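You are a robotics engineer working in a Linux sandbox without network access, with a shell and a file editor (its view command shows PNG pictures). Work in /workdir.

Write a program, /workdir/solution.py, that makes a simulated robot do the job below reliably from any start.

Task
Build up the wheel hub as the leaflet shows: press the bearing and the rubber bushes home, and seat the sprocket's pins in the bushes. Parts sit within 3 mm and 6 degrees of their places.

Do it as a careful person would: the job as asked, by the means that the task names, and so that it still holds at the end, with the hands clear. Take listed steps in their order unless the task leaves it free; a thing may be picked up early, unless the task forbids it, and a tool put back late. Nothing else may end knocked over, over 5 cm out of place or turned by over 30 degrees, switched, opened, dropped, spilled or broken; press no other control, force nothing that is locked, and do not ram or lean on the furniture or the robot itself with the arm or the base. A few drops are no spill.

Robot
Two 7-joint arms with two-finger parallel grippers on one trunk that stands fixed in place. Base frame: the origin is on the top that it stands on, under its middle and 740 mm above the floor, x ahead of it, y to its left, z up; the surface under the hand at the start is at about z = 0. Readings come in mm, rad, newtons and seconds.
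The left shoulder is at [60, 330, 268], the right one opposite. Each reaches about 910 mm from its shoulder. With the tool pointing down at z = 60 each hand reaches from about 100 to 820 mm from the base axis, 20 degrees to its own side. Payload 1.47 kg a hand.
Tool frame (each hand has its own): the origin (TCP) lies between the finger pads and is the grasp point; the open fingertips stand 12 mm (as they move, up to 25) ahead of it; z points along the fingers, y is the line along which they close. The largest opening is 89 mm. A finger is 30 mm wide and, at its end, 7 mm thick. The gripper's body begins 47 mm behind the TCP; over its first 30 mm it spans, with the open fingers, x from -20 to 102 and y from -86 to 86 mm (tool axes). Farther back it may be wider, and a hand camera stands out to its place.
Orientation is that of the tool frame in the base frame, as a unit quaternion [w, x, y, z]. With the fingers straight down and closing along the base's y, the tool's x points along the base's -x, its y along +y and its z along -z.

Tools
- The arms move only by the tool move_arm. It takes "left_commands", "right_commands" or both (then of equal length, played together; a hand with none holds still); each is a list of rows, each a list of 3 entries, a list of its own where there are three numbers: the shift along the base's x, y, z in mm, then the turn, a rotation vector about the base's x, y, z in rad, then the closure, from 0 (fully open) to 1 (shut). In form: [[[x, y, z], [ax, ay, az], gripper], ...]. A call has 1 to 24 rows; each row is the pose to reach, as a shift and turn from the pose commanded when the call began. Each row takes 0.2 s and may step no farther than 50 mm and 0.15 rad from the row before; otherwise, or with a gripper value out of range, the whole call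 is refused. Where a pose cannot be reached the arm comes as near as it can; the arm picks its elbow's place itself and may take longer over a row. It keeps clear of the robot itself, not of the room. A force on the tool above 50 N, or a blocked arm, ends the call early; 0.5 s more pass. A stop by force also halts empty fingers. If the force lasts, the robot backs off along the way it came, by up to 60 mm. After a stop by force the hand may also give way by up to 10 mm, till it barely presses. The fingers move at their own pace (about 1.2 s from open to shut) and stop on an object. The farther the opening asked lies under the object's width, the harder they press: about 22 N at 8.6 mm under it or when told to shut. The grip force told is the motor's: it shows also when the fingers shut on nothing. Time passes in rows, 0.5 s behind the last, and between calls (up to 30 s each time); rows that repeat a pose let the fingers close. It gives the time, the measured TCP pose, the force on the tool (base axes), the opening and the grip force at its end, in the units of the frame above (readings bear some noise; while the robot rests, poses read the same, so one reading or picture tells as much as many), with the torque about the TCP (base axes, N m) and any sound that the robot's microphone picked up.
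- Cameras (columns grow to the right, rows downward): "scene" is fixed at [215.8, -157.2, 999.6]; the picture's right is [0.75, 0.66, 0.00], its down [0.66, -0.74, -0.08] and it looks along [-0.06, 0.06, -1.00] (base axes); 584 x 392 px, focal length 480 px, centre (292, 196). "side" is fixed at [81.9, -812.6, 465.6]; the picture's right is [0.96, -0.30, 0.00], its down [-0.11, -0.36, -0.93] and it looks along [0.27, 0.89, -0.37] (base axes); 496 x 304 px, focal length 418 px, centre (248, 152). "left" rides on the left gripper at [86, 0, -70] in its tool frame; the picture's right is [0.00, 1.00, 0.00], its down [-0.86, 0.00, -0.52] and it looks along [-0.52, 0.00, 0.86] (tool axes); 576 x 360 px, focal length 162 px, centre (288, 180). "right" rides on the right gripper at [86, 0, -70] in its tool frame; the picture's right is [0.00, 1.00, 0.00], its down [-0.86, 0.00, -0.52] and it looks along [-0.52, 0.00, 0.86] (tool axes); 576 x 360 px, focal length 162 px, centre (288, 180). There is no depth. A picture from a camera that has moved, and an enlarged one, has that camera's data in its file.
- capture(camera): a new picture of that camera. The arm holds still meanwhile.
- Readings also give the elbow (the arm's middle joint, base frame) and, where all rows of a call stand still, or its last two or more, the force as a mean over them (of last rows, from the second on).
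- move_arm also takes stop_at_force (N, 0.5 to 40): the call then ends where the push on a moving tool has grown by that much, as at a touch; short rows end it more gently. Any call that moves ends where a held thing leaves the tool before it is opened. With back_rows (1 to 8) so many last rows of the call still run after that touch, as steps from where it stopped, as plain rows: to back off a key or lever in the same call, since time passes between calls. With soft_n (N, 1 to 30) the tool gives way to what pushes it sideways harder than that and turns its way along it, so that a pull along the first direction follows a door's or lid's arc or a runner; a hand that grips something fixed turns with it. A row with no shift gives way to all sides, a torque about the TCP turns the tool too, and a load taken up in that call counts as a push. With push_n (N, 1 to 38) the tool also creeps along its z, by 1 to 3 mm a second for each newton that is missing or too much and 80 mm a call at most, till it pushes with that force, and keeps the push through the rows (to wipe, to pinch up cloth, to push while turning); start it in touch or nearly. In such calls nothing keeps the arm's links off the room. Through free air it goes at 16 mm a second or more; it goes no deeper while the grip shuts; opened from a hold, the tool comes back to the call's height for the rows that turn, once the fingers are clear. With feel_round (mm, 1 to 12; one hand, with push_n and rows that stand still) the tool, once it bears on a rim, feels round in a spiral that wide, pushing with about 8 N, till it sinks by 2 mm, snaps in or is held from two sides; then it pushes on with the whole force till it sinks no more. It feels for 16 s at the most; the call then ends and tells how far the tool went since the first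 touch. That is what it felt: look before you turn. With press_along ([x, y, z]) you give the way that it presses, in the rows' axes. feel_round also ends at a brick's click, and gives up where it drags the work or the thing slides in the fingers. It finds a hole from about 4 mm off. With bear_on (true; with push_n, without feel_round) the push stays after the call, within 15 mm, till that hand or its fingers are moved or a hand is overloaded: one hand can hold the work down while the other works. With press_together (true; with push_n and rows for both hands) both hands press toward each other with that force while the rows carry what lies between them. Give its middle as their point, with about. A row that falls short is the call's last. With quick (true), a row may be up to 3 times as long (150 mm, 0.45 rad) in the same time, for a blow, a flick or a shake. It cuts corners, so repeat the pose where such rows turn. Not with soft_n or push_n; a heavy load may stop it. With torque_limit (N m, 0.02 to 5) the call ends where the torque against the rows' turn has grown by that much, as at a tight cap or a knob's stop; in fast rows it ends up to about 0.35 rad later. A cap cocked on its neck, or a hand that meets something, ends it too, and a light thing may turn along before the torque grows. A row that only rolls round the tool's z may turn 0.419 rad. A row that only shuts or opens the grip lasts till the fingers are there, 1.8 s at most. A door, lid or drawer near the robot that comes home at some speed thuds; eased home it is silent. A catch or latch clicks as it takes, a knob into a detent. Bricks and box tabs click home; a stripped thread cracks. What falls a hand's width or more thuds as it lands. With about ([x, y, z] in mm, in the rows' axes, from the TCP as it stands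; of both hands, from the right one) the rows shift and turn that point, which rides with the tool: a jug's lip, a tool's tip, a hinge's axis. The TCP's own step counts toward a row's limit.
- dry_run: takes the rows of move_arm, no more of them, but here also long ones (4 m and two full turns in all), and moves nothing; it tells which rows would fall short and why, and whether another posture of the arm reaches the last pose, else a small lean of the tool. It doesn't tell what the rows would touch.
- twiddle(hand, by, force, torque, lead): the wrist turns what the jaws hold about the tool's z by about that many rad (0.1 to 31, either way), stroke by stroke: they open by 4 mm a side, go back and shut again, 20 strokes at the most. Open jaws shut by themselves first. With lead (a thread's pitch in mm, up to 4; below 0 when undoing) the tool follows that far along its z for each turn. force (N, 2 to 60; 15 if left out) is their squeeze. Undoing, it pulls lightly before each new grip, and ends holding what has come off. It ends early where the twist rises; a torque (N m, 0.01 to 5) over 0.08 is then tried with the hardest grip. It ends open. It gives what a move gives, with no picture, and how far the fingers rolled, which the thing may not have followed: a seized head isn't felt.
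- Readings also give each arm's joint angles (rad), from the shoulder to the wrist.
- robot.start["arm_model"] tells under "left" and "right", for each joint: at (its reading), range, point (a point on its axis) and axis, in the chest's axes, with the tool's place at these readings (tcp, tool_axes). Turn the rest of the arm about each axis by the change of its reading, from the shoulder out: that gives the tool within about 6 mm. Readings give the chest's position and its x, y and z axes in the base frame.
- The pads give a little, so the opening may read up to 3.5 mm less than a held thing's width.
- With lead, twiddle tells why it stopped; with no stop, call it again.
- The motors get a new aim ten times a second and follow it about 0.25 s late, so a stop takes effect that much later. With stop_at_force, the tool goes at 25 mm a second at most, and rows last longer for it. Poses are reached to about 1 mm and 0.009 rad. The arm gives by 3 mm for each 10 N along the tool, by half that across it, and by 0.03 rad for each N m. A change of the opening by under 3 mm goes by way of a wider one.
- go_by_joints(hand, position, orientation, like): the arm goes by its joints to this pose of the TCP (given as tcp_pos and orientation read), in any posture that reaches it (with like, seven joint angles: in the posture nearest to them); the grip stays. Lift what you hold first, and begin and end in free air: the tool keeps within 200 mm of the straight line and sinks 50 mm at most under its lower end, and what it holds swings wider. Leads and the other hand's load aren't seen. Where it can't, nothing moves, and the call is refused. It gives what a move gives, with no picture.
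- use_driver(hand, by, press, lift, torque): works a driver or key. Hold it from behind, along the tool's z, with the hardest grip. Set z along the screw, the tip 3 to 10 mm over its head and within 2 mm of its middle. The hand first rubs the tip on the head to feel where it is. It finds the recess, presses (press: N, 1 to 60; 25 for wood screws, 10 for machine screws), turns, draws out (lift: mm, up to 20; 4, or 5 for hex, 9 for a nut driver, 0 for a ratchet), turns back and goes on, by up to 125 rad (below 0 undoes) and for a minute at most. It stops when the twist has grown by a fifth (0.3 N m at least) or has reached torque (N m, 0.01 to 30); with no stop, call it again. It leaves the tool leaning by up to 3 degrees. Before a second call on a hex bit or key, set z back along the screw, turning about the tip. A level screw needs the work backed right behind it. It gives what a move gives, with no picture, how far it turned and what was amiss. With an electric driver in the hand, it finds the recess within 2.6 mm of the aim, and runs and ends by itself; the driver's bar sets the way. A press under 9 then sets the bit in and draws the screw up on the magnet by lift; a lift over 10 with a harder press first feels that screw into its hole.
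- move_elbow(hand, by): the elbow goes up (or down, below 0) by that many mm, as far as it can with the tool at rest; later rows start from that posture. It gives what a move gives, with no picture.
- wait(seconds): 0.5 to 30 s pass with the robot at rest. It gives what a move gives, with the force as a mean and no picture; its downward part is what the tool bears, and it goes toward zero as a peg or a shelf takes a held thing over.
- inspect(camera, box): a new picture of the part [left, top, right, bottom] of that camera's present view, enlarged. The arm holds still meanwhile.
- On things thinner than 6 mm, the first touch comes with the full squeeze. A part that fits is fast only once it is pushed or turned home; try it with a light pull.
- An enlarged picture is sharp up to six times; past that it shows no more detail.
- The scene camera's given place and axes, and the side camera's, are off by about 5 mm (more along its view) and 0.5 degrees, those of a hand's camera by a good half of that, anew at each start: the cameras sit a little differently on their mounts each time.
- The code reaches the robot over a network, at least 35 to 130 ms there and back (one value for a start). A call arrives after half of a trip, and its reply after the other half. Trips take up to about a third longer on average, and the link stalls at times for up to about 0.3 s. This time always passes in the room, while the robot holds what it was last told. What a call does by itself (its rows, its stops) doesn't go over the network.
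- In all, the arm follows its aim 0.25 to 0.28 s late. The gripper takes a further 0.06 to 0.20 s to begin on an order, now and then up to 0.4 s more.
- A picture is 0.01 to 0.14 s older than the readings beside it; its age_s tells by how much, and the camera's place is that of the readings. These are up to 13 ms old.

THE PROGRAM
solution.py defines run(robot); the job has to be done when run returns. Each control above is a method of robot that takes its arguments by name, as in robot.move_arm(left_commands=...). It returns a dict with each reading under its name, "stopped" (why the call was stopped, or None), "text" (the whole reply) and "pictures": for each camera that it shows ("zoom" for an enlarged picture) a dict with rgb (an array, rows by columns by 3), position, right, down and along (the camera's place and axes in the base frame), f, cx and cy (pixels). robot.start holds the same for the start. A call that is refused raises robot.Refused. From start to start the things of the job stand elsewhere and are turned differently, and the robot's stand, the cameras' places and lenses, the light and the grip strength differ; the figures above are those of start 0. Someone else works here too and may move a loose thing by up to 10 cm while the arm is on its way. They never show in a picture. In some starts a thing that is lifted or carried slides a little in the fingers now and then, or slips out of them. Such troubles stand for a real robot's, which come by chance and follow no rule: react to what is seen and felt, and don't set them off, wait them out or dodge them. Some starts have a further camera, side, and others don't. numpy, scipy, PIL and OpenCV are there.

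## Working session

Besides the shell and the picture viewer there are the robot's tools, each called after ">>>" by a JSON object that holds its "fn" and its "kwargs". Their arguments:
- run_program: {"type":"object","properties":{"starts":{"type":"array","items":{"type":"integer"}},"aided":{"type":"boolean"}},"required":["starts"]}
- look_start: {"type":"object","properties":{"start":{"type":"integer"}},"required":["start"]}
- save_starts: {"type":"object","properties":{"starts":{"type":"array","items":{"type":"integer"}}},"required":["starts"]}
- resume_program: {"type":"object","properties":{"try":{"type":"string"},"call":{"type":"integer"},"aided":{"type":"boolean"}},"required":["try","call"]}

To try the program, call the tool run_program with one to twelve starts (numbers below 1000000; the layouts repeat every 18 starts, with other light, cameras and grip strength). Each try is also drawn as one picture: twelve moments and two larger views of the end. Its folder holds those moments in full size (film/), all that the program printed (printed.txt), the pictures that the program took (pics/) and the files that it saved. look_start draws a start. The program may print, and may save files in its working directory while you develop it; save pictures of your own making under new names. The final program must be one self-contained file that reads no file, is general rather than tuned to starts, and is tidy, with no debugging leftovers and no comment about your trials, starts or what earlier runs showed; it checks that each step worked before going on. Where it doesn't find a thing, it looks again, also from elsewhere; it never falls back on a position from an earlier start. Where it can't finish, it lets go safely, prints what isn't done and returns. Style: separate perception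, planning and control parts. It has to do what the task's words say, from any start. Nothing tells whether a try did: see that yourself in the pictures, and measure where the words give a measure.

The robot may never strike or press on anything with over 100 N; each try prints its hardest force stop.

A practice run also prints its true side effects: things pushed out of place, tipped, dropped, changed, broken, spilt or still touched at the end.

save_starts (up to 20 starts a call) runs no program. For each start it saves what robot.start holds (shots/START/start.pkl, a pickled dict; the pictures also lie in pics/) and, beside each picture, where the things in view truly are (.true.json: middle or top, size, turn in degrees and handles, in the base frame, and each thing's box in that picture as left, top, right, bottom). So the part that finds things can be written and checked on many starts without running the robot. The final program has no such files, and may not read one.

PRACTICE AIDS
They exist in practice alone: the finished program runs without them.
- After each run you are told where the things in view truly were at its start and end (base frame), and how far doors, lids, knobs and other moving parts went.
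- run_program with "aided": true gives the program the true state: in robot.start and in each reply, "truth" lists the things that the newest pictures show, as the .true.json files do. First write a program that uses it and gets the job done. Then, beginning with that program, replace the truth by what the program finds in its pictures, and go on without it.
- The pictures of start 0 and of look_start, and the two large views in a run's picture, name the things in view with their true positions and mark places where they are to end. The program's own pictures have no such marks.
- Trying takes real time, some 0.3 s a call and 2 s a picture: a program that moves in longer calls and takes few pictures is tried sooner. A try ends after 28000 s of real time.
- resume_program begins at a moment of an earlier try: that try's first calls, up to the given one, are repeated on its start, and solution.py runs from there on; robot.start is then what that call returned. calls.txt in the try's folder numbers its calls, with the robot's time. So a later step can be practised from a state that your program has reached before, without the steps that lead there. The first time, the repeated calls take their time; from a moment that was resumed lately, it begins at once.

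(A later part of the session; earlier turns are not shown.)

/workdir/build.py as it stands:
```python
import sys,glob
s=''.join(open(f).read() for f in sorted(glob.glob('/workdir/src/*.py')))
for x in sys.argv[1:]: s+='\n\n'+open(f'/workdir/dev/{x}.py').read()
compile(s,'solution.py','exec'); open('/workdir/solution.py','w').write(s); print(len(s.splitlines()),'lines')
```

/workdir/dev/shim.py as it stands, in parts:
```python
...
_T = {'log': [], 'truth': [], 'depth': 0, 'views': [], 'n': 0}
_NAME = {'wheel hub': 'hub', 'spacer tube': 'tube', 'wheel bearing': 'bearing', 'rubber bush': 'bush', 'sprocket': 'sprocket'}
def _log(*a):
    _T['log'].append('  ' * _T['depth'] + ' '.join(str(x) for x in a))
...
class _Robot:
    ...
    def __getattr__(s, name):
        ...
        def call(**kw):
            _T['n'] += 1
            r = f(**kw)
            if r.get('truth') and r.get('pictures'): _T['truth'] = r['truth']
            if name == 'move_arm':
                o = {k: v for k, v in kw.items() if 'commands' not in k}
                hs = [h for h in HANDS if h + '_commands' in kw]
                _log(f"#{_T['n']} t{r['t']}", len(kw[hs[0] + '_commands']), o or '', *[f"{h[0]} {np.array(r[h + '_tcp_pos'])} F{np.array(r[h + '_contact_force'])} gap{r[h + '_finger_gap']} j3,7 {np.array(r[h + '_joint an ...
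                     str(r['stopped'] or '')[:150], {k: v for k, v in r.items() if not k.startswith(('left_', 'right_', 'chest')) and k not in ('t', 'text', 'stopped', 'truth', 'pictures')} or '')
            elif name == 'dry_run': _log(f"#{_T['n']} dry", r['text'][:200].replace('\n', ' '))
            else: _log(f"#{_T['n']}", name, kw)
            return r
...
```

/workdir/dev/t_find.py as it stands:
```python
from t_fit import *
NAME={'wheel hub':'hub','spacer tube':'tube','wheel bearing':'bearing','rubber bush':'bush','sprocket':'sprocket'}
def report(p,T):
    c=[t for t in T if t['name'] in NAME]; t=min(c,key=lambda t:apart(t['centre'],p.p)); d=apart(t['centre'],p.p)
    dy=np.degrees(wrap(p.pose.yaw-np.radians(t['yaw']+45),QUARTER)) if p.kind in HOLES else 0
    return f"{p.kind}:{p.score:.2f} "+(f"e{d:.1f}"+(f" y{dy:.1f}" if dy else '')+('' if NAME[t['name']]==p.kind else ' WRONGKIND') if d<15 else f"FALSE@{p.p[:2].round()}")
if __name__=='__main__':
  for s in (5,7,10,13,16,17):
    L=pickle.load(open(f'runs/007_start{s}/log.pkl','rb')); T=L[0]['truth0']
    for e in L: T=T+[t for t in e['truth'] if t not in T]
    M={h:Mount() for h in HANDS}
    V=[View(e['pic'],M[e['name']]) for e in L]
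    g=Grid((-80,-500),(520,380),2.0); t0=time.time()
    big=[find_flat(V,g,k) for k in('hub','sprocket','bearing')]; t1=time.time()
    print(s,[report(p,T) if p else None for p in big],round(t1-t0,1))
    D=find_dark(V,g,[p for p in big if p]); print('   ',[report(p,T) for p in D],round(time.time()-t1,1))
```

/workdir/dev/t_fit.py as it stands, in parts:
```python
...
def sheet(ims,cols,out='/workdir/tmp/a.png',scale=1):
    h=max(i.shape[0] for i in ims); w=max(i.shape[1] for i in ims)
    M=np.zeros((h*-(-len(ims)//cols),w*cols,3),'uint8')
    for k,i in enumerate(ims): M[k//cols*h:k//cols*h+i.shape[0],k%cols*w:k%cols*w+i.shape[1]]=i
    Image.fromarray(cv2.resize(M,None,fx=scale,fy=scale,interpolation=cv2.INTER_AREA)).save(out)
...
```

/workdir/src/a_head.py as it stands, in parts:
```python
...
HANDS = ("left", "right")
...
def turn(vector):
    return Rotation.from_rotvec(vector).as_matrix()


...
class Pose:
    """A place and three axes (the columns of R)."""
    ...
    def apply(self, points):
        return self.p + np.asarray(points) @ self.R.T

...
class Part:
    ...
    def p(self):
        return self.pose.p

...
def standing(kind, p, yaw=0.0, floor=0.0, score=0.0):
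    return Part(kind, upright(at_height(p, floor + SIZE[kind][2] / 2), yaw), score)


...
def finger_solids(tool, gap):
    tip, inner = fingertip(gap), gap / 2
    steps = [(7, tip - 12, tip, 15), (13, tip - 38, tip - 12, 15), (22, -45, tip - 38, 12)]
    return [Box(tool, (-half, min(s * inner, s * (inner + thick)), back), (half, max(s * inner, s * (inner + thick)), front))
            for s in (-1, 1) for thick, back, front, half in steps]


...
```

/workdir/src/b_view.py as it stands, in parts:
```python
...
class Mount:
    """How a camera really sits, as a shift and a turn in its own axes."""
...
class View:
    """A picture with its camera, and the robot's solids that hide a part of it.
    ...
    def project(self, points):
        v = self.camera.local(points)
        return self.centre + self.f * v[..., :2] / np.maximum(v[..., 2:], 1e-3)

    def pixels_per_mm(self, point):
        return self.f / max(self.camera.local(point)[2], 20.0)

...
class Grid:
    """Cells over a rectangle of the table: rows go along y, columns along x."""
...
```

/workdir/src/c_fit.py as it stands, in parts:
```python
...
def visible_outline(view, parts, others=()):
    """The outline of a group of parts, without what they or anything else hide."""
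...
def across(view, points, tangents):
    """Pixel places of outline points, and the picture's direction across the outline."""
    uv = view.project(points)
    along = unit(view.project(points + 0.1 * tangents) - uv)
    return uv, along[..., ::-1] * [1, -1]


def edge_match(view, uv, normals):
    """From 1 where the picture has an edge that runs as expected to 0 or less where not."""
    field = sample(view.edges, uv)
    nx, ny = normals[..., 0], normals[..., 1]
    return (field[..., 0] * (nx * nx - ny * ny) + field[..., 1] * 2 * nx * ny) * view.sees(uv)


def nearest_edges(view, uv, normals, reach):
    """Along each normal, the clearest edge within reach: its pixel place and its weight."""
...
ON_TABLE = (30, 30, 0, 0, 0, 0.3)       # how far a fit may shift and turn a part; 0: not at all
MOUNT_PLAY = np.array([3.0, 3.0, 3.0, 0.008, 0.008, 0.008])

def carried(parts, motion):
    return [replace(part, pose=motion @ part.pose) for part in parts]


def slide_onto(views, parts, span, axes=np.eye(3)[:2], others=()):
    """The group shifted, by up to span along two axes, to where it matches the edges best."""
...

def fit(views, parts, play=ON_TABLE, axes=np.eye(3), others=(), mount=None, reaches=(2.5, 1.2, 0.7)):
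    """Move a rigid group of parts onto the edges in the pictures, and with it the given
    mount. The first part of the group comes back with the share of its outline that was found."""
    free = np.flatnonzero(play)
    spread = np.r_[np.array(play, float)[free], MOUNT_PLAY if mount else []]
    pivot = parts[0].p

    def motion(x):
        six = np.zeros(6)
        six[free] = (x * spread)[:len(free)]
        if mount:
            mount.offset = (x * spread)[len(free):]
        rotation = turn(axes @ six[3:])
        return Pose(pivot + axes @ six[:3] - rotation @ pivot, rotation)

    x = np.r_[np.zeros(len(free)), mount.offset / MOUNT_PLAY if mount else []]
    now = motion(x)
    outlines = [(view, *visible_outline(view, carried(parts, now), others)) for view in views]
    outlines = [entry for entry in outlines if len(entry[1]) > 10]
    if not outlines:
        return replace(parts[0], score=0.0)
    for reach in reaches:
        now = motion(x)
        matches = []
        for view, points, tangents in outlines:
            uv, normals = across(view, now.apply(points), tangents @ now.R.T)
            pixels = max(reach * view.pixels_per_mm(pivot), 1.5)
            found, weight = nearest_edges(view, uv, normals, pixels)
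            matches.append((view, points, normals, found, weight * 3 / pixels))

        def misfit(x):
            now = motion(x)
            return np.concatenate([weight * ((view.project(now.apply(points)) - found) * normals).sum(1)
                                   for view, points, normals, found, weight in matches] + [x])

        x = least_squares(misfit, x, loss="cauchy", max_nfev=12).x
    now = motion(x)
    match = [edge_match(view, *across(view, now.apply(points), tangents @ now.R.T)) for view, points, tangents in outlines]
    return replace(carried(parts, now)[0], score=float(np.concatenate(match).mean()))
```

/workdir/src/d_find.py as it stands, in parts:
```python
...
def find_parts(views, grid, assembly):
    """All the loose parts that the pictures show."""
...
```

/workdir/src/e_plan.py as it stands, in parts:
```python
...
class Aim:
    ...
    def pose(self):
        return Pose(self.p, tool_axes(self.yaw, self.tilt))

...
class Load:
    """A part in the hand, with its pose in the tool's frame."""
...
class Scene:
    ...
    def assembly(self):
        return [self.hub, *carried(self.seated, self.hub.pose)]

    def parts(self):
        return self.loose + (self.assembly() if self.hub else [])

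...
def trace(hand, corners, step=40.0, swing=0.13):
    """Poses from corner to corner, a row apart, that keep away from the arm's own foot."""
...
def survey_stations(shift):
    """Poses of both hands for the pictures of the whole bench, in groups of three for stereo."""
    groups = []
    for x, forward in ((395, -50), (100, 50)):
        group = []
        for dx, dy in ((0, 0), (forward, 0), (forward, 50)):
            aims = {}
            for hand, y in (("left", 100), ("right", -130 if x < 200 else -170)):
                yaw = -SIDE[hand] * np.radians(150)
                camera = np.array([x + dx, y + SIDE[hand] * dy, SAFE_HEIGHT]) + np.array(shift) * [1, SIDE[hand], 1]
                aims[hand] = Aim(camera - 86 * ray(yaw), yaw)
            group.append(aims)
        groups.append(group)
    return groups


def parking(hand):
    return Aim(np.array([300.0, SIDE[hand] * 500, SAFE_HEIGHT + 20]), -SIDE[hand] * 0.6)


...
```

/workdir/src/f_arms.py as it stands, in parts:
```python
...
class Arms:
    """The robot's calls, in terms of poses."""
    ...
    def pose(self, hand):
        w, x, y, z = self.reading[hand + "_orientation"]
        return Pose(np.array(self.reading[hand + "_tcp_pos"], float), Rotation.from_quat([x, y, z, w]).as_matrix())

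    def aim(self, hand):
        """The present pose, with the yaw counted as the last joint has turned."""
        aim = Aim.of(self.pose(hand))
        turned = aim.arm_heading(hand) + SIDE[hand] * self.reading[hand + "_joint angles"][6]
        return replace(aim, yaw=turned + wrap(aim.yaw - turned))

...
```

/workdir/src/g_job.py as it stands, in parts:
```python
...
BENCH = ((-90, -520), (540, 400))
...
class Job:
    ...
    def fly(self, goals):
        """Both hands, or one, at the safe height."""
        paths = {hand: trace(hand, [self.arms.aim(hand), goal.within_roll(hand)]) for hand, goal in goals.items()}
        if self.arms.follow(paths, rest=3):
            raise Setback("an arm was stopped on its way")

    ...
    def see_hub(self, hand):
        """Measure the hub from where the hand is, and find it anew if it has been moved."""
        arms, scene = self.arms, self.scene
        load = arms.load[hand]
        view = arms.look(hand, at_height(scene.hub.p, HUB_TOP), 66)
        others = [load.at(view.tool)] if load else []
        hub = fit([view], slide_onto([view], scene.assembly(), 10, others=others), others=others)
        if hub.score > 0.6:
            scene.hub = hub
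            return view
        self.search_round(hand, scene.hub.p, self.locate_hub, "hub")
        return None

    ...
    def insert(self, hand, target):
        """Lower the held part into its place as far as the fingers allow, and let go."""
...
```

```bash
cd /workdir; python3 - <<'E'
s=open('/workdir/src/c_fit.py').read()
old=s[s.index("def fit(views"):]
new='''def fit(views, parts, play=ON_TABLE, axes=np.eye(3), others=(), mount=None, reaches=(2.5, 1.2, 0.7)):
    """Move a rigid group of parts onto the edges in the pictures, and with it the given
    mount. The first part of the group comes back with the share of its outline that was found."""
    free = np.flatnonzero(play)
    spread = np.r_[np.array(play, float)[free], MOUNT_PLAY if mount else []]
    pivot = parts[0].p
    level_axes = views[0].given.R[:2]       # a camera's turn about the vertical can't be told from the part's

    def motion(x):
        values, six = x * spread, np.zeros(6)
        six[free] = values[:len(free)]
        if mount:
            mount.offset = np.r_[values[-5:-2], values[-2:] @ level_axes]
        rotation = turn(axes @ six[3:])
        return Pose(pivot + axes @ six[:3] - rotation @ pivot, rotation)

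    x = np.zeros(len(spread))
    now = motion(x)
    outlines = [(view, *visible_outline(view, parts, others)) for view in views]
    outlines = [entry for entry in outlines if len(entry[1]) > 10]
    if not outlines:
        return replace(parts[0], score=0.0)
    for reach in reaches:
        matches = []
        for view, points, tangents in outlines:
            uv, normals = across(view, now.apply(points), tangents @ now.R.T)
            pixels = max(reach * view.pixels_per_mm(pivot), 1.5)
            found, weight = nearest_edges(view, uv, normals, pixels)
            matches.append((view, points, normals, found, weight * 3 / pixels))

        def misfit(x):
            now = motion(x)
            off = np.concatenate([weight * ((view.project(now.apply(points)) - found) * normals).sum(1)
                                  for view, points, normals, found, weight in matches])
            return np.r_[np.sign(off) * np.sqrt(np.log1p(off ** 2)), x]

        x = least_squares(misfit, x, max_nfev=12).x
        now = motion(x)
    match = [edge_match(view, *across(view, now.apply(points), tangents @ now.R.T)) for view, points, tangents in outlines]
    return replace(carried(parts, now)[0], score=float(np.concatenate(match).mean()))
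'''
s=s.replace(old,new).replace("MOUNT_PLAY = np.array([3.0, 3.0, 3.0, 0.008, 0.008, 0.008])","MOUNT_PLAY = (2.0, 2.0, 2.0, 0.004, 0.004)")
open('/workdir/src/c_fit.py','w').write(s)
s=open('/workdir/dev/shim.py').read()
s=s.replace("not k.startswith(('left_', 'right_', 'chest'))","not k.startswith(('left', 'right', 'chest'))")
s=s.replace("""j3,7 {np.array(r[h + '_joint angles'])[[2, 6]]}\"""","""j7 {r[h + '_joint angles'][6]:.1f} el{r[h + '_elbow'][2]:.0f}\"""")
s=s.replace("""            else: _log(f"#{_T['n']}", name, kw)""","""            elif name == 'move_elbow': _log(f"#{_T['n']} t{r['t']}", name, kw, r[kw['hand'] + '_joint angles'], r[kw['hand'] + '_elbow'], r[kw['hand'] + '_tcp_pos'], r['stopped'])
            else: _log(f"#{_T['n']}", name, *kw.values())""")
s=s.replace("('confirm', 'fit_in_hand', 'route')","('confirm', 'fit_in_hand')")
s=s.replace("_picture = Arms.picture","""_route = route
def route(*a):
    c, room = _route(*a); _log('route', len(c), f'z{c[2].p[2]:.0f} room {room:.0f}'); return c, room
_picture = Arms.picture""")
open('/workdir/dev/shim.py','w').write(s)
s=open('/workdir/src/f_arms.py').read()
s=s.replace('''    def reaches(self''','''    def lift_elbow(self, hand):
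        """The arm lets its elbow drift sideways as it works; this puts it back on top."""
        self.reading = self.robot.move_elbow(hand=hand, by=150)

    def reaches(self''')
open('/workdir/src/f_arms.py','w').write(s)
s=open('/workdir/src/g_job.py').read()
s=s.replace('''            self.fly({other: parking(other)})
''','''            self.fly({other: parking(other)})
            self.arms.lift_elbow(other)
''')
s=s.replace('''                self.fly(goals)
                shots''','''                self.fly(goals)
                if not shots:
                    for hand in HANDS:
                        arms.lift_elbow(hand)
                shots''')
open('/workdir/src/g_job.py','w').write(s)
E
cat > dev/replay.py <<'E'
from t_find import *
def load(run,calibrated=True):
    D=pickle.load(open(f'/workdir/runs/{run}/views.pkl','rb')); M={h:Mount() for h in HANDS}; V={}
    if calibrated:
        for h in HANDS: M[h].offset=D['mounts'][h]
    for e in D['views']:
        R=e['given'][1]
        v=View(dict(rgb=cv2.imdecode(e['png'],1)[...,::-1],position=e['given'][0],right=R[:,0],down=R[:,1],along=R[:,2],f=e['f'],cx=e['centre'][0]+.5,cy=e['centre'][1]+.5),M[e['hand']])
        v.tool=Pose(*e['tool']); v.screens+=finger_solids(v.tool,e['gap']); v.truth=e['truth']; v.hand=e['hand']; v.gap=e['gap']
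        v.load=e['load'] and Load(e['load'][0],Pose(*e['load'][1:])); V[e['n']]=v
    return V,M
def show(run,ns,cols=3,scale=.8):
    V,_=load(run); ims=[]
    for n in ns:
        im=np.clip(255*(V[n].rgb/255)**.75,0,255).astype('uint8').copy(); cv2.putText(im,str(n),(4,16),0,.6,(255,255,0),1); ims.append(im)
    sheet(ims,cols,scale=scale)
if __name__=='__main__': show(sys.argv[1],eval(sys.argv[2]),*[eval(a) for a in sys.argv[3:]])
E
python3 - <<'E'
import sys; sys.path.insert(0,'/workdir/dev')
from replay import *
for run in ('008_start0','008_start7'):
    V,M=load(run,False); K=sorted(V); T=sum((V[k].truth for k in K[:13]),[])
    t=[t for t in T if t['name']=='wheel hub'][0]; hub=standing('hub',np.array(t['centre'])+[2,2,0],np.radians(t['yaw']+45))
    for h,ks in(('left',K[12:15]),('right',K[15:18])):
        W=[V[k] for k in ks]; f=fit(W,[hub],mount=M[h],reaches=(7,5,3,2,1.2,.7)); print(h,report(f,T),M[h].offset[:3],np.degrees(M[h].offset[3:]),[round(fit([w],[f],reaches=()).score,2) for w in W])
    t0=time.time(); P=find_parts([V[k] for k in K[:12]],Grid(*BENCH,2.),[f]); print([report(p,T) for p in P],time.time()-t0)
show('008_start7',K[:12],4,.6)
E
```

```text
left hub:0.95 e0.3 y0.1 [1.6  3.01 1.36] [-0.03  0.05  0.03] [0.94, 0.96, 0.96]
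right hub:0.93 e1.6 y0.4 [-1.25  1.33  8.91] [0.17 0.03 0.02] [0.97, 0.9, 0.93]
['sprocket:0.87 e2.2 y0.3', 'bearing:0.91 e1.1', 'bush:0.79 e1.5', 'bush:0.79 e1.7', 'bush:0.75 e1.1', 'bush:0.71 e1.7', 'tube:0.70 e1.8', 'tube:0.44 FALSE@[ 383. -520.]'] 9.57176160812378
left hub:0.96 e1.1 y-0.3 [-1.98  0.3  -0.09] [0.   0.03 0.02] [0.95, 0.97, 0.95]
right hub:0.96 e0.9 y-0.6 [1.38 1.95 2.73] [0.33 0.11 0.07] [0.96, 0.95, 0.97]
['sprocket:0.87 e0.6 y-0.1', 'bearing:0.92 e0.8', 'bush:0.88 e0.6', 'bush:0.82 e1.2', 'bush:0.81 e0.8', 'bush:0.78 e0.9', 'tube:0.69 e0.9', 'tube:0.45 FALSE@[ 383. -519.]'] 9.551039695739746
```

View /workdir/tmp/a.png

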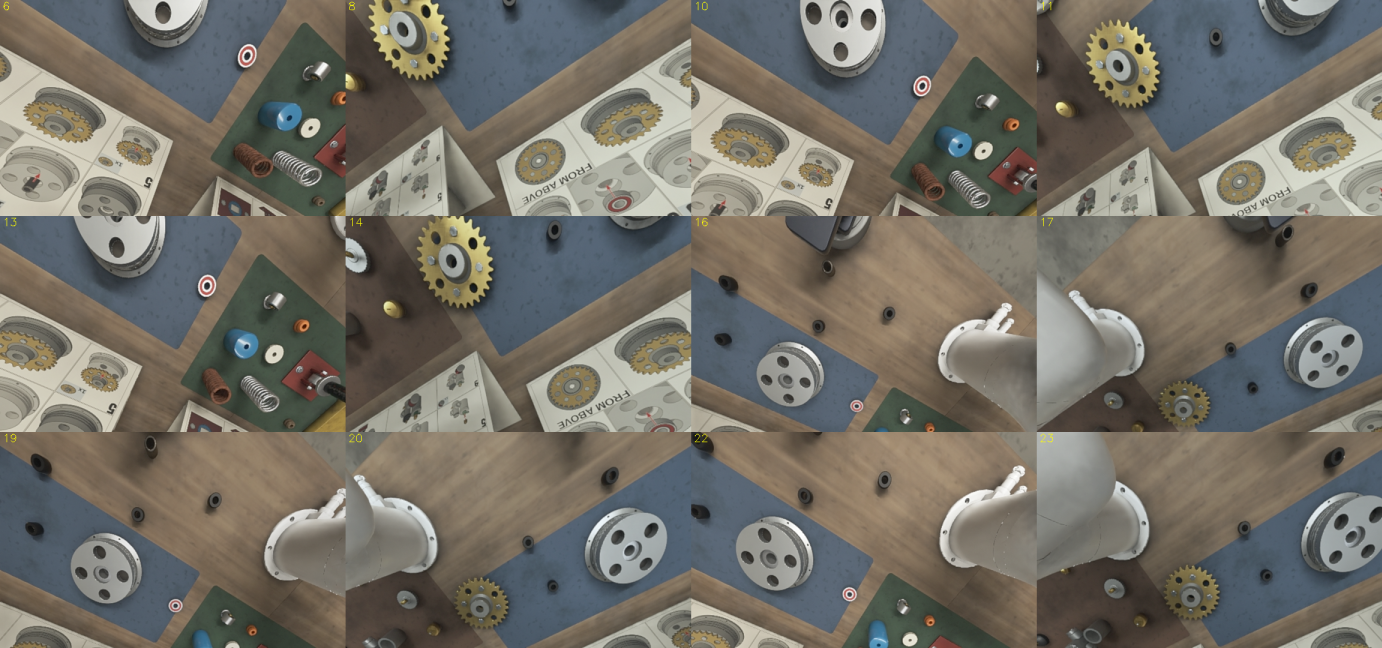

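```bash
cd /workdir; python3 - <<'E'
s=open('/workdir/src/g_job.py').read()
s=s.replace('''        hub = fit([view], slide_onto([view], scene.assembly(), 10, others=others), others=others)
        if hub.score > 0.6:
            scene.hub = hub
''','''        play = ON_TABLE if view.mount.measured else (30, 30, 10, 0.02, 0.02, 0.3)
        hub = fit([view], slide_onto([view], scene.assembly(), 12, others=others), play, others=others, reaches=(5, 2.5, 1.2, 0.7))
        if hub.score > 0.6:
            scene.hub = standing("hub", hub.p, hub.pose.yaw)
''')
open('/workdir/src/g_job.py','w').write(s)
s=open('/workdir/src/c_fit.py').read()
s=s.replace("MOUNT_PLAY = (2.0, 2.0, 2.0,","MOUNT_PLAY = (2.0, 2.0, 4.0,")
open('/workdir/src/c_fit.py','w').write(s)
s=open('/workdir/src/e_plan.py').read()
s=s.replace("((395, -50), (100, 50))","((385, -50), (75, 50))")
open('/workdir/src/e_plan.py','w').write(s)
E
python3 build.py shim
```

```text
1580 lines
```

>>> {"fn": "run_program", "kwargs": {"starts": [0,7], "aided": true}}

```text
start 0: the program ran to its end; ended at 374 s after 228 calls; force stops 0; side effects: none; picture: runs/009_start0/film.png
truly, at the start (base frame, mm): wheel hub middle [279.0, -41.0, 28.0], turned 176.0 degrees; spacer tube middle [108.0, -96.0, 17.0], turned -124.0 degrees; sprocket middle [313.0, -244.0, 21.0], turned 10.0 degrees; wheel bearing middle [271.0, 196.0, 5.0], turned 150.0 degrees; rubber bush middle [245.0, 66.0, 11.0], turned 102.0 degrees; rubber bush middle [162.0, 37.0, 11.0], turned 110.0 degrees; rubber bush middle [155.0, -25.0, 11.0], turned 102.0 degrees; rubber bush middle [101.0, 85.0, 11.0], turned -36.0 degrees; wheel hub leaflet middle [519.0, 25.0, 133.0], turned -84.0 degrees; rusty spring middle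 [415.0, 285.0, 59.0], turned -90.0 degrees; blue shroud middle [330.0, 285.0, 39.0], turned -90.0 degrees; new spring middle [385.0, 370.0, 59.0], turned -90.0 degrees; carburettor leaflet middle [464.0, -540.0, 133.0], turned -90.0 degrees; top eye middle [245.0, 300.0, 21.0], turned -90.0 degrees; brass float middle [235.0, -415.0, 18.0], turned -90.0 degrees; spring guide middle [310.0, 370.0, 9.0], turned -90.0 degrees
truly, at the end (base frame, mm): wheel hub middle [282.0, -41.0, 28.0], turned 172.0 degrees; sprocket middle [282.0, -42.0, 68.0], turned -8.0 degrees; wheel bearing middle [282.0, -41.0, 51.0], turned 146.0 degrees; rubber bush middle [259.0, -11.0, 51.0], turned 97.0 degrees; rubber bush middle [252.0, -64.0, 51.0], turned 95.0 degrees; rubber bush middle [305.0, -71.0, 51.0], turned 99.0 degrees; rubber bush middle [312.0, -18.0, 51.0], turned -42.0 degrees; new spring middle [385.0, 370.0, 59.0], turned -90.0 degrees; wheel hub leaflet middle [519.0, 25.0, 133.0], turned -84.0 degrees; spring guide middle [310.0, 370.0, 9.0], turned -90.0 degrees; new bump stop middle [245.0, 380.0, 10.0], turned -90.0 degrees; scrap tray middle [325.0, 645.0, 15.0], turned -90.0 degrees; blue shroud middle [330.0, 285.0, 39.0], turned -90.0 degrees; rusty spring middle [415.0, 285.0, 59.0], turned -90.0 degrees; damper leaflet middle [584.0, 485.0, 133.0], turned -90.0 degrees; top eye middle [245.0, 300.0, 21.0], turned -90.0 degrees
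The hub is built up.

start 7: the program ran to its end; ended at 540 s after 399 calls; force stops 0; side effects: none; picture: runs/009_start7/film.png
truly, at the start (base frame, mm): wheel hub middle [285.0, 25.0, 28.0], turned -19.0 degrees; spacer tube middle [79.0, 19.0, 17.0], turned 21.0 degrees; sprocket middle [242.0, -276.0, 21.0], turned 9.0 degrees; wheel bearing middle [284.0, 184.0, 5.0], turned 126.0 degrees; rubber bush middle [285.0, -120.0, 11.0], turned 142.0 degrees; rubber bush middle [184.0, -126.0, 11.0], turned -106.0 degrees; rubber bush middle [168.0, 37.0, 11.0], turned -78.0 degrees; rubber bush middle [82.0, 143.0, 11.0], turned 50.0 degrees; carburettor leaflet middle [464.0, -540.0, 133.0], turned -90.0 degrees; rusty spring middle [415.0, 285.0, 59.0], turned -90.0 degrees; wheel hub leaflet middle [573.0, -63.0, 133.0], turned -88.0 degrees; blue shroud middle [330.0, 285.0, 39.0], turned -90.0 degrees; brass float middle [235.0, -415.0, 18.0], turned -90.0 degrees; new spring middle [385.0, 370.0, 59.0], turned -90.0 degrees; carburettor body middle [209.0, -540.0, 38.0], turned -90.0 degrees; top eye middle [245.0, 300.0, 21.0], turned -90.0 degrees
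truly, at the end (base frame, mm): wheel hub middle [283.0, 29.0, 28.0], turned -23.0 degrees; spacer tube middle [283.0, 29.0, 29.0], turned -25.0 degrees; sprocket middle [242.0, -276.0, 21.0], turned 9.0 degrees; wheel bearing middle [283.0, 29.0, 51.0], turned 131.0 degrees; rubber bush middle [318.0, 43.0, 51.0], turned 139.0 degrees; rubber bush middle [268.0, 64.0, 51.0], turned -93.0 degrees; rubber bush middle [297.0, -6.0, 51.0], turned -89.0 degrees; rubber bush middle [247.0, 15.0, 51.0], turned 47.0 degrees; new spring middle [385.0, 370.0, 59.0], turned -90.0 degrees; brass float middle [235.0, -415.0, 18.0], turned -90.0 degrees; float chamber lid middle [150.0, -415.0, 17.0], turned -90.0 degrees; spring guide middle [310.0, 370.0, 9.0], turned -90.0 degrees; new bump stop middle [245.0, 380.0, 10.0], turned -90.0 degrees; scrap tray middle [325.0, 645.0, 15.0], turned -90.0 degrees; blue shroud middle [330.0, 285.0, 39.0], turned -90.0 degrees; rusty spring middle [415.0, 285.0, 59.0], turned -90.0 degrees
bearing: the fingers didn't close on the bearing
sprocket: the right hand didn't get to its place
sprocket: the right hand didn't get to its place
sprocket: the right hand didn't get to its place
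sprocket: the right hand didn't get to its place
sprocket: the right hand didn't get to its place
sprocket: the right hand didn't get to its place
sprocket: the right hand didn't get to its place
Not done: sprocket
```

```bash
cd /workdir; grep -n "move_elbow" runs/009_start0/trace.txt runs/009_start7/trace.txt| head -14 | cut -c1-200; awk '/^  pick/{f=1} f' runs/009_start0/trace.txt | grep -v "travel\|route\|inspect\|plan_grasp\|take_over\|confirm \[\|fit_in_hand\|move_elbow\|see_hub\|see_load" | cut -c1-190 | head -95
```

```text
runs/009_start0/trace.txt:5:    #3 t3.8 move_elbow {'hand': 'left', 'by': 150} [0.74, -0.136, -0.279, 1.862, -0.035, 1.412, -2.154] [76.6, 333.0, 564.7] [458.5, 143.2, 339.9] None
runs/009_start0/trace.txt:6:    #4 t4.8 move_elbow {'hand': 'right', 'by': 150} [1.187, -0.314, -0.764, 1.941, -0.216, 1.433, -2.145] [74.7, -392.8, 554.2] [459.2, -212.9, 340.3] None
runs/009_start0/trace.txt:18:    #16 t12.0 move_elbow {'hand': 'left', 'by': 150} [0.833, -0.949, 0.147, 2.421, 0.122, 1.665, -1.689] [-84.7, 479.7, 480.4] [151.5, 144.5, 343.0] None
runs/009_start0/trace.txt:19:    #17 t12.9 move_elbow {'hand': 'right', 'by': 150} [1.082, -1.028, -0.017, 2.463, -0.016, 1.707, -1.543] [-44.5, -525.0, 465.3] [150.6, -173.3, 340.2] None
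runs/009_start0/trace.txt:33:        #27 t28.5 move_elbow {'hand': 'right', 'by': 150} [-0.246, -0.646, -0.253, 2.21, -0.148, 1.56, -1.045] [-74.1, -308.7, 532.9] [298.8, -501.6, 359.9] None
runs/009_start0/trace.txt:57:        #36 t48.5 move_elbow {'hand': 'left', 'by': 150} [-0.298, -0.628, -0.216, 2.201, -0.127, 1.559, -1.068] [-70.7, 301.3, 537.9] [300.7, 502.5, 361.1] None
runs/009_start0/trace.txt:124:        #66 t109.2 move_elbow {'hand': 'right', 'by': 150} [-0.489, -0.62, -0.077, 2.206, -0.052, 1.553, -1.152] [-54.3, -273.2, 538.1] [300.8, -497.9, 361.4] None
runs/009_start0/trace.txt:366:        #203 t335.4 move_elbow {'hand': 'left', 'by': 150} [-0.335, -0.628, -0.183, 2.204, -0.113, 1.557, -1.08] [-69.5, 295.3, 535.1] [300.6, 499.3, 361.0] None
runs/009_start7/trace.txt:7:    #5 t13.5 move_elbow {'hand': 'left', 'by': 150} [0.716, -0.133, -0.258, 1.859, -0.035, 1.412, -2.154] [75.2, 334.4, 563.2] [460.0, 143.8, 340.6] None
runs/009_start7/trace.txt:8:    #6 t14.4 move_elbow {'hand': 'right', 'by': 150} [-0.087, -0.232, 0.326, 1.951, 0.073, 1.407, -2.395] [43.8, -310.5, 564.2] [458.6, -213.3, 339.7] None
runs/009_start7/trace.txt:20:    #18 t22.4 move_elbow {'hand': 'left', 'by': 150} [0.815, -0.951, 0.161, 2.421, 0.133, 1.665, -1.698] [-89.4, 475.5, 478.9] [150.5, 143.5, 342.2] None
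runs/009_start7/trace.txt:21:    #19 t24.0 move_elbow {'hand': 'right', 'by': 150} [0.916, -1.03, 0.058, 2.468, 0.052, 1.703, -1.663] [-78.4, -506.4, 461.5] [152.4, -173.4, 338.4] None
runs/009_start7/trace.txt:35:        #29 t40.6 move_elbow {'hand': 'right', 'by': 150} [-0.265, -0.639, -0.232, 2.204, -0.133, 1.564, -1.052] [-73.3, -307.1, 531.1] [300.6, -497.8, 361.0] None
runs/009_start7/trace.txt:59:        #38 t59.9 move_elbow {'hand': 'left', 'by': 150} [-0.122, -0.656, -0.319, 2.197, -0.199, 1.576, -0.979] [-78.8, 329.8, 532.6] [302.3, 499.6, 361.4] None
  pick <tube [106.3 -95.3  17. ] lean0.0 yaw0.0 s0.69 true[108.0, -96.0, 17.0] tilt0>
      #44 dry every row is in reach
      -> [right, Aim([106.3 -95.3  46.7] -30 0), 40.0]  cpu0.5
      #45 t77.8 10  r [106.3 -94.3  97.8] F[ 0.5 -0.1 -0.1] gap39.6 j7 1.4 el489  
      -> <tube [107.4 -95.7  17. ] lean0.0 yaw0.0 s0.83 true[108.0, -96.0, 17.0] tilt0>  cpu0.1
    #47 t79.3 4  r [107.  -95.7  81.5] F[ 0.2 -0.2 -0.3] gap39.6 j7 1.3 el502  
    #48 t82.2 10 {'stop_at_force': 6} r [108.2 -96.1  46.2] F[-0.7 -0.2  0.4] gap39.6 j7 1.5 el543  
    #49 t83.3 3  r [108.1 -96.1  46.2] F[ 0.8  0.1 -0.8] gap39.6 j7 1.5 el543  
    #50 t84.3 2  r [106.7 -95.8  47.1] F[-0.3 -0.2 -1.2] gap39.6 j7 1.5 el541  
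    #51 t85.2 2  r [107.8 -95.7  46.4] F[-0.4 -0.5  0.3] gap39.6 j7 1.5 el541  
    #52 t86.6 2  r [107.8 -95.7  46.4] F[ 0.1 -0.2  0.6] gap18.1 j7 1.5 el541  
    #53 t88.0 4  r [107.  -94.9  96.3] F[-0.2  1.2 -0.1] gap18.1 j7 1.5 el511  
    -> right  cpu0.6
  hover right <tube [0. 0. 1.] lean0.0 yaw0.0 s0.00 true[108.0, -96.0, 17.0] tilt0>
      #54 t91.5 13  r [277.2 -42.1 130.5] F[ 1.7  0.4 -0.9] gap18.1 j7 1.3 el563  
      -> View <hub [279.  -41.9  28. ] lean0.0 yaw41.3 s0.00 true[279.0, -41.0, 28.0] tilt0 yaw41> cpu0.1
        -> <tube [276.3 -42.3 100.4] lean0.8 yaw89.5 s0.75 true[277.0, -42.0, 101.0] tilt1>  cpu0.0
      -> None inhand [-0.1 -0.4 30.2] cpu0.0
  insert right <tube [0. 0. 1.] lean0.0 yaw0.0 s0.00 true[277.0, -42.0, 101.0] tilt1>
    #57 t93.0 4  r [279.  -42.  110.1] F[0.  0.  0.3] gap18.1 j7 1.3 el566  
    #58 t94.0 2  r [278.9 -41.9 108.8] F[ 0.  -1.  -0.2] gap18.1 j7 1.3 el564  
    #59 t95.0 2  r [279.  -41.9 108.9] F[-0.1  0.9 -0.3] gap18.1 j7 1.3 el564  
    #60 t95.9 2  r [278.2 -42.6 109.7] F[-0.3 -0.3 -0.2] gap18.1 j7 1.4 el563  
    #61 t99.5 15 {'stop_at_force': 4} r [278.4 -41.9  82.8] F[1.1 2.4 1.1] gap18.1 j7 1.4 el564  
    #62 t100.8 2  r [278.1 -42.4  82.5] F[ 0.2 -0.5  0.4] gap30.2 j7 1.4 el562  
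    #63 t102.0 3  r [277.9 -43.  114.5] F[-0.5  0.3 -0.4] gap30.2 j7 1.3 el564  
mount_part bearing
  pick <bearing [270.8 197.1   5. ] lean0.0 yaw0.0 s0.90 true[271.0, 196.0, 5.0] tilt0>
        #64 t103.9 6  r [278.3 -44.3 338.2] F[-0.4  0.7  0.8] gap30.2 j7 1.3 el553  
        #65 t107.5 15  r [ 300.3 -499.3  361.1] F[-0.5  0.   0. ] gap30.2 j7 -0.6 el482  
      #67 dry every row is in reach
      -> [left, Aim([270.8 197.1  28.8] -90 0), 54.0]  cpu0.2
      #68 t113.6 19  l [271.2 194.5  78.8] F[-0.1  0.   0.3] gap54.0 j7 -1.2 el542  
      -> <bearing [271.  196.6   5. ] lean0.0 yaw0.0 s0.93 true[271.0, 196.0, 5.0] tilt0>  cpu0.0
    #70 t115.1 4  l [271.8 196.9  63.8] F[-0.1 -0.1 -0.2] gap54.0 j7 -1.3 el550  
    #71 t116.0 2  l [270.8 196.2  63.6] F[-0.8 -0.7 -0.1] gap54.0 j7 -1.2 el551  
    #72 t118.6 10 {'stop_at_force': 6} l [271.4 197.4  28.1] F[ 0.  -0.2 -0.3] gap54.0 j7 -1.2 el560  
    #73 t119.8 3  l [271.1 196.8  29.2] F[-0.5  0.3 -0.2] gap54.0 j7 -1.2 el562  
    #74 t121.3 2  l [271.1 196.8  29.3] F[ 0.5 -0.6  0.4] gap32.1 j7 -1.2 el562  
    #75 t122.8 4  l [270.3 196.4  79.7] F[-0.2  0.8 -0.4] gap32.1 j7 -1.3 el542  
    -> left  cpu0.3
  hover left <bearing [ 0.  0. 23.] lean0.0 yaw0.0 s0.00 true[271.0, 196.0, 5.0] tilt0>
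      #76 t126.6 15  l [280.1 -40.4 111. ] F[0.6 0.1 0.2] gap32.1 j7 -0.5 el554  
      -> View <hub [279.1 -40.9  28. ] lean0.0 yaw41.1 s0.00 true[279.0, -41.0, 28.0] tilt0 yaw41> cpu0.1
        -> <bearing [280.  -40.9  86.7] lean0.8 yaw90.0 s0.80 true[280.0, -41.0, 87.0] tilt0>  cpu0.0
      -> None inhand [ 0.7  1.1 24.2] cpu0.0
  insert left <bearing [ 0.  0. 23.] lean0.0 yaw0.0 s0.00 true[280.0, -41.0, 87.0] tilt0>
    #79 t128.3 4  l [278.5 -40.5  91.5] F[-0.8 -0.4  0. ] gap32.1 j7 -0.4 el557  
    #80 t129.3 2  l [281.3 -40.1  91.4] F[-0.2  0.3 -0.6] gap32.1 j7 -0.4 el553  
    #81 t130.3 2  l [280.3 -39.3  91.5] F[-0.1  0.   0.2] gap32.1 j7 -0.4 el553  
    #82 t131.2 2  l [280.3 -40.6  90.9] F[ 0.1 -0.4 -0.5] gap32.1 j7 -0.4 el553  
    #83 t133.0 6 {'stop_at_force': 4} l [279.5 -39.8  83.1] F[ 0.1 -0.7 -0.4] gap32.1 j7 -0.4 el550  
    #84 t134.3 2  l [279.9 -39.7  83.1] F[ 0.9 -0.1 -0.5] gap43.7 j7 -0.4 el554  
    #85 t135.5 3  l [280.3 -40.3 115.4] F[ 0.  -0.3 -0.1] gap43.7 j7 -0.5 el560  
  press_home left <bearing [ 0.  0. 23.] lean0.0 yaw0.0 s0.00 true[280.0, -41.0, 87.0] tilt0>
    #86 t137.3 2  l [280.4 -40.1 115.1] F[-0.2 -0.7 -0.3] gap0.1 j7 -0.5 el560  
    #87 t138.6 4  l [278.3 -41.   96.1] F[ 0.2 -0.3 -0.6] gap0.1 j7 -0.4 el554  
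    #88 t139.6 2  l [278.8 -40.2  96.1] F[-0.1  0.5  1.2] gap0.1 j7 -0.4 el554  
    #89 t140.6 2  l [279.3 -41.5  97.3] F[ 0.5  0.  -0.8] gap0.1 j7 -0.4 el557  
    #90 t141.5 2  l [280.3 -40.8  96. ] F[-0.2  0.4  0. ] gap0.1 j7 -0.4 el555  
    #91 t144.1 11 {'stop_at_force': 5} l [278.5 -40.7  81. ] F[ 0.2 -0.2  1.2] gap0.1 j7 -0.4 el552 stopped in row 10 (left hand): the force on the tool changed by as much as was asked; the 
    #92 t145.9 6 {'push_n': 14} l [278.9 -41.2  80.6] F[-4.3  7.4 17. ] gap0.1 j7 -0.4 el549  
    #93 t147.5 5  l [278.7 -40.7 119.9] F[ 0.2 -0.2 -0.6] gap0.1 j7 -0.5 el558  
mount_part bush
  pick <bush [99.9 86.1 11. ] lean0.0 yaw0.0 s0.81 true[101.0, 85.0, 11.0] tilt0>
      #94 dry every row is in reach
      -> [left, Aim([99.9 86.1 35.7] -75 0), 44.0]  cpu0.3
      #95 t150.4 10  l [102.4  88.4  85.1] F[0.4 0.9 0.2] gap43.1 j7 -0.5 el504  
      -> <bush [100.6  85.8  11. ] lean0.0 yaw0.0 s0.78 true[101.0, 85.0, 11.0] tilt0>  cpu0.1
    #97 t151.9 4  l [99.  84.5 71.1] F[ 0.6  0.9 -0.3] gap43.1 j7 -0.4 el516  
    #98 t152.8 2  l [100.8  86.1  71.2] F[ 0.1 -0.2 -0.6] gap43.1 j7 -0.4 el513  
    #99 t155.7 10 {'stop_at_force': 6} l [99.4 84.7 35.3] F[0.1 0.3 0.9] gap43.1 j7 -0.3 el550  
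    #100 t156.8 3  l [101.1  86.   35.2] F[1.3 0.4 1.2] gap43.1 j7 -0.3 el550  
    #101 t158.4 2  l [101.1  85.9  35.3] F[-0.7 -1.3  0.5] gap22.3 j7 -0.3 el550  
    #102 t159.8 4  l [100.5  86.1  85.6] F[ 0.5 -0.2  0.2] gap22.3 j7 -0.3 el521  
    -> left  cpu0.4
  hover left <bush [38.  0. 23.] lean0.0 yaw0.0 s0.00 true[101.0, 85.0, 11.0] tilt0>
      #103 t163.6 15  l [308.4 -14.3 120.2] F[-0.5  0.6 -0.3] gap22.3 j7 -0.3 el560  
      -> View <hub [278.9 -40.7  28. ] lean0.0 yaw41.1 s0.00 true[279.0, -41.0, 28.0] tilt0 yaw41> cpu0.1
        -> <bush [308.3 -12.8  94.3] lean0.9 yaw0.7 s0.61 true[309.0, -15.0, 96.0] tilt1>  cpu0.0
      -> None inhand [-1.1  0.9 26.1] cpu0.0
  insert left <bush [38.  0. 23.] lean0.0 yaw0.0 s0.00 true[155.0, -25.0, 11.0] tilt0>
    #106 t165.2 4  l [308.3 -18.2  98.3] F[ 0.7 -0.1 -0.1] gap22.3 j7 -0.3 el558  
    #107 t166.2 2  l [308.9 -17.3  99.6] F[0.8 0.1 0.5] gap22.3 j7 -0.3 el558  
    #108 t167.1 2  l [307.7 -17.4  98.6] F[ 0.6 -0.2  0.4] gap22.3 j7 -0.3 el559  
    #109 t168.1 2  l [308.7 -16.8  99.5] F[ 1.1 -0.4 -0.6] gap22.3 j7 -0.3 el559  
    #110 t169.8 10 {'stop_at_force': 4} l [309.1 -17.3  91.3] F[0.3 0.2 0.1] gap22.3 j7 -0.3 el556 stopped in row 6 (left hand): the force on the tool changed by as much as was asked; the co
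    #111 t172.0 8 {'push_n': 5} l [309.4 -17.8  91.2] F[-2.5  3.2  5.1] gap22.3 j7 -0.3 el556  
    #112 t177.4 5 {'push_n': 6, 'feel_round': 3} l [307.5 -15.2  81.5] F[0.5 1.  1.6] gap21.6 j7 -0.2 el556 stopped in row 5 (left hand): it sank and bears again, or is held from two sides; 
    #113 t178.7 2  l [307.5 -15.2  81.5] F[-0.1 -0.5 -0.3] gap33.3 j7 -0.2 el556  
    #114 t179.9 3  l [306.8 -15.5 113.2] F[-0.5  0.3  0.8] gap33.3 j7 -0.3 el559  
  press_home left <bush [38.  0. 23.] lean0.0 yaw0.0 s0.00 true[155.0, -25.0, 11.0] tilt0>
    #115 t181.5 2  l [306.8 -15.5 113.1] F[-0.2  0.  -0.3] gap0.3 j7 -0.3 el559  
    #116 t182.7 3  l [308.2 -15.5 103.8] F[-0.2  0.1 -0.2] gap0.3 j7 -0.3 el556  
    #117 t183.6 2  l [307.3 -16.1 101.3] F[-0.4 -1.   0.5] gap0.3 j7 -0.3 el558  
```

```bash
cd /workdir; cat > dev/brief.sh <<'E'
#!/bin/bash
# key lines of a trace
grep -E "^mount_part|!!|heard|stopped in|push_n|-> View <hub|inhand|^ +-> <|^  survey|search_round|put_down|-> \[(left|right)|dry [^e]|left the|slip" runs/$1/trace.txt | sed -E 's/ cpu[0-9.]+//; s/^ +/ /; s/stopped in row [0-9]+ \((left|right) hand\): /S:/; s/the force on the tool changed by as much as was asked.*/touch/; s/ j7 [-0-9.]+ el[0-9]+//' | cut -c1-${2:-170}
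E
chmod +x dev/brief.sh; dev/brief.sh 009_start0 | tail -n +22
```

```text
mount_part bush
 -> [left, Aim([99.9 86.1 35.7] -75 0), 44.0] 
 -> <bush [100.6  85.8  11. ] lean0.0 yaw0.0 s0.78 true[101.0, 85.0, 11.0] tilt0> 
 -> View <hub [278.9 -40.7  28. ] lean0.0 yaw41.1 s0.00 true[279.0, -41.0, 28.0] tilt0 yaw41>
 -> <bush [308.3 -12.8  94.3] lean0.9 yaw0.7 s0.61 true[309.0, -15.0, 96.0] tilt1> 
 -> None inhand [-1.1  0.9 26.1]
 #110 t169.8 10 {'stop_at_force': 4} l [309.1 -17.3  91.3] F[0.3 0.2 0.1] gap22.3 S:touch
 #111 t172.0 8 {'push_n': 5} l [309.4 -17.8  91.2] F[-2.5  3.2  5.1] gap22.3  
 #112 t177.4 5 {'push_n': 6, 'feel_round': 3} l [307.5 -15.2  81.5] F[0.5 1.  1.6] gap21.6 S:it sank and bears again, or is held from two sides; the commanded pose is now
 #120 t188.2 11 {'stop_at_force': 5} l [307.2 -15.5  86.6] F[-0.4  0.5  1.2] gap0.3 S:touch
 #121 t189.9 6 {'push_n': 14} l [307.8 -16.3  86.6] F[-1.9  5.  14.9] gap0.3  
mount_part bush
 -> [left, Aim([244.1  66.8  35.7] -60 0), 44.0] 
 -> <bush [244.2  67.3  11. ] lean0.0 yaw0.0 s0.79 true[245.0, 66.0, 11.0] tilt0> 
 -> View <hub [279.4 -40.9  28. ] lean0.0 yaw40.8 s0.00 true[280.0, -42.0, 28.0] tilt0 yaw41>
 -> <bush [252.3 -10.   93. ] lean0.3 yaw0.0 s0.68 true[253.0, -13.0, 95.0] tilt0> 
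 -> None inhand [-1.2  0.9 26.5]
 #137 t210.2 10 {'stop_at_force': 4} l [256.8 -12.9  91.6] F[-0.8 -0.3  0.6] gap20.6 S:touch
 #138 t212.3 8 {'push_n': 5} l [257.1 -13.3  91.6] F[-1.4  0.9  6. ] gap20.6  
 #139 t217.9 5 {'push_n': 6, 'feel_round': 3} l [254.4 -10.8  81.3] F[0.3 0.1 0.6] gap20.6 S:it sank and bears again, or is held from two sides; the commanded pose is now
 #144 t225.9 12 {'stop_at_force': 5} l [255.6 -13.2  86.5] F[0.  0.6 0.3] gap0.0 S:touch
 #145 t227.7 6 {'push_n': 14} l [255.5 -13.2  86.5] F[-1.9  2.2 12.1] gap0.0  
mount_part bush
 -> [left, Aim([161.6  37.6  35.7] -105 0), 44.0] 
 -> <bush [162.2  37.9  11. ] lean0.0 yaw0.0 s0.71 true[162.0, 37.0, 11.0] tilt0> 
 -> View <hub [279.8 -40.2  28. ] lean0.0 yaw40.2 s0.00 true[280.0, -41.0, 28.0] tilt0 yaw41>
 -> <bush [250.5 -62.4  93.2] lean0.7 yaw0.1 s0.64 true[250.0, -65.0, 95.0] tilt1> 
 -> None inhand [-0.8  1.1 26.8]
 #163 t251.3 10 {'stop_at_force': 4} l [250.8 -66.7  91.4] F[0.8 0.5 0.2] gap21.4 S:touch
 #164 t253.5 8 {'push_n': 5} l [251.1 -66.1  88. ] F[0.3 2.5 0.5] gap21.4  
 #165 t271.4 5 {'push_n': 6, 'feel_round': 3} l [252.  -63.6  81.5] F[4.2 2.8 5.2] gap20.3  {'the left tool went since the first touch': [1.1, 2.5, 0.0]}
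 #171 t280.7 11 {'stop_at_force': 5} l [250.6 -64.6  86.5] F[-0.1  0.4  0.5] gap0.0 S:touch
 #172 t282.5 6 {'push_n': 14} l [251.  -64.8  86.5] F[-2.9  7.2 14.1] gap0.0  
mount_part bush
 -> [left, Aim([154.4 -24.3  35.7] -15 0), 44.0] 
 -> <bush [155.3 -23.6  11. ] lean0.0 yaw0.0 s0.83 true[155.0, -25.0, 11.0] tilt0> 
 -> View <hub [282.  -39.8  28. ] lean0.0 yaw36.6 s0.00 true[282.0, -41.0, 28.0] tilt0 yaw37>
 -> <bush [304.2 -67.8  94. ] lean0.9 yaw0.4 s0.80 true[306.0, -69.0, 96.0] tilt1> 
 -> None inhand [-1.1  1.  27.1]
 #188 t305.6 10 {'stop_at_force': 4} l [305.5 -68.6  92.1] F[-0.5  0.   0. ] gap20.6 S:touch
 #189 t307.7 8 {'push_n': 5} l [305.6 -68.9  92.1] F[-0.1  1.6  4.4] gap20.6  
 #190 t313.0 5 {'push_n': 6, 'feel_round': 3} l [303.5 -69.5  82. ] F[-0.7 -0.7  1.3] gap20.6 S:it sank and bears again, or is held from two sides; the commanded pose is 
 #198 t324.6 12 {'stop_at_force': 5} l [304.8 -71.2  86.4] F[0.1 0.9 1.2] gap0.0 S:touch
 #199 t326.3 6 {'push_n': 14} l [304.8 -71.5  86.4] F[-2.9  4.2 14.9] gap0.0  
mount_part sprocket
 -> [right, Aim([ 311.7 -244.2   51. ] 15 0), 62.0] 
 -> <sprocket [ 312.2 -244.4   21. ] lean0.0 yaw55.3 s0.95 true[313.0, -244.0, 21.0] tilt0 yaw55> 
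 -> View <hub [281.9 -41.1  28. ] lean0.0 yaw36.9 s0.00 true[282.0, -41.0, 28.0] tilt0 yaw37>
 -> <sprocket [282.7 -41.5 110.4] lean0.8 yaw36.4 s0.89 true[283.0, -41.0, 110.0] tilt1 yaw36> 
 -> None inhand [ 1.2 -0.5 29.5]
 #225 t369.5 12 {'stop_at_force': 5} r [280.8 -41.2 113.6] F[-0.7  0.9  0.4] gap0.1 S:touch
 #226 t371.2 6 {'push_n': 14} r [280.9 -41.2 113.6] F[-5.1 -4.6 14.2] gap0.1  
```

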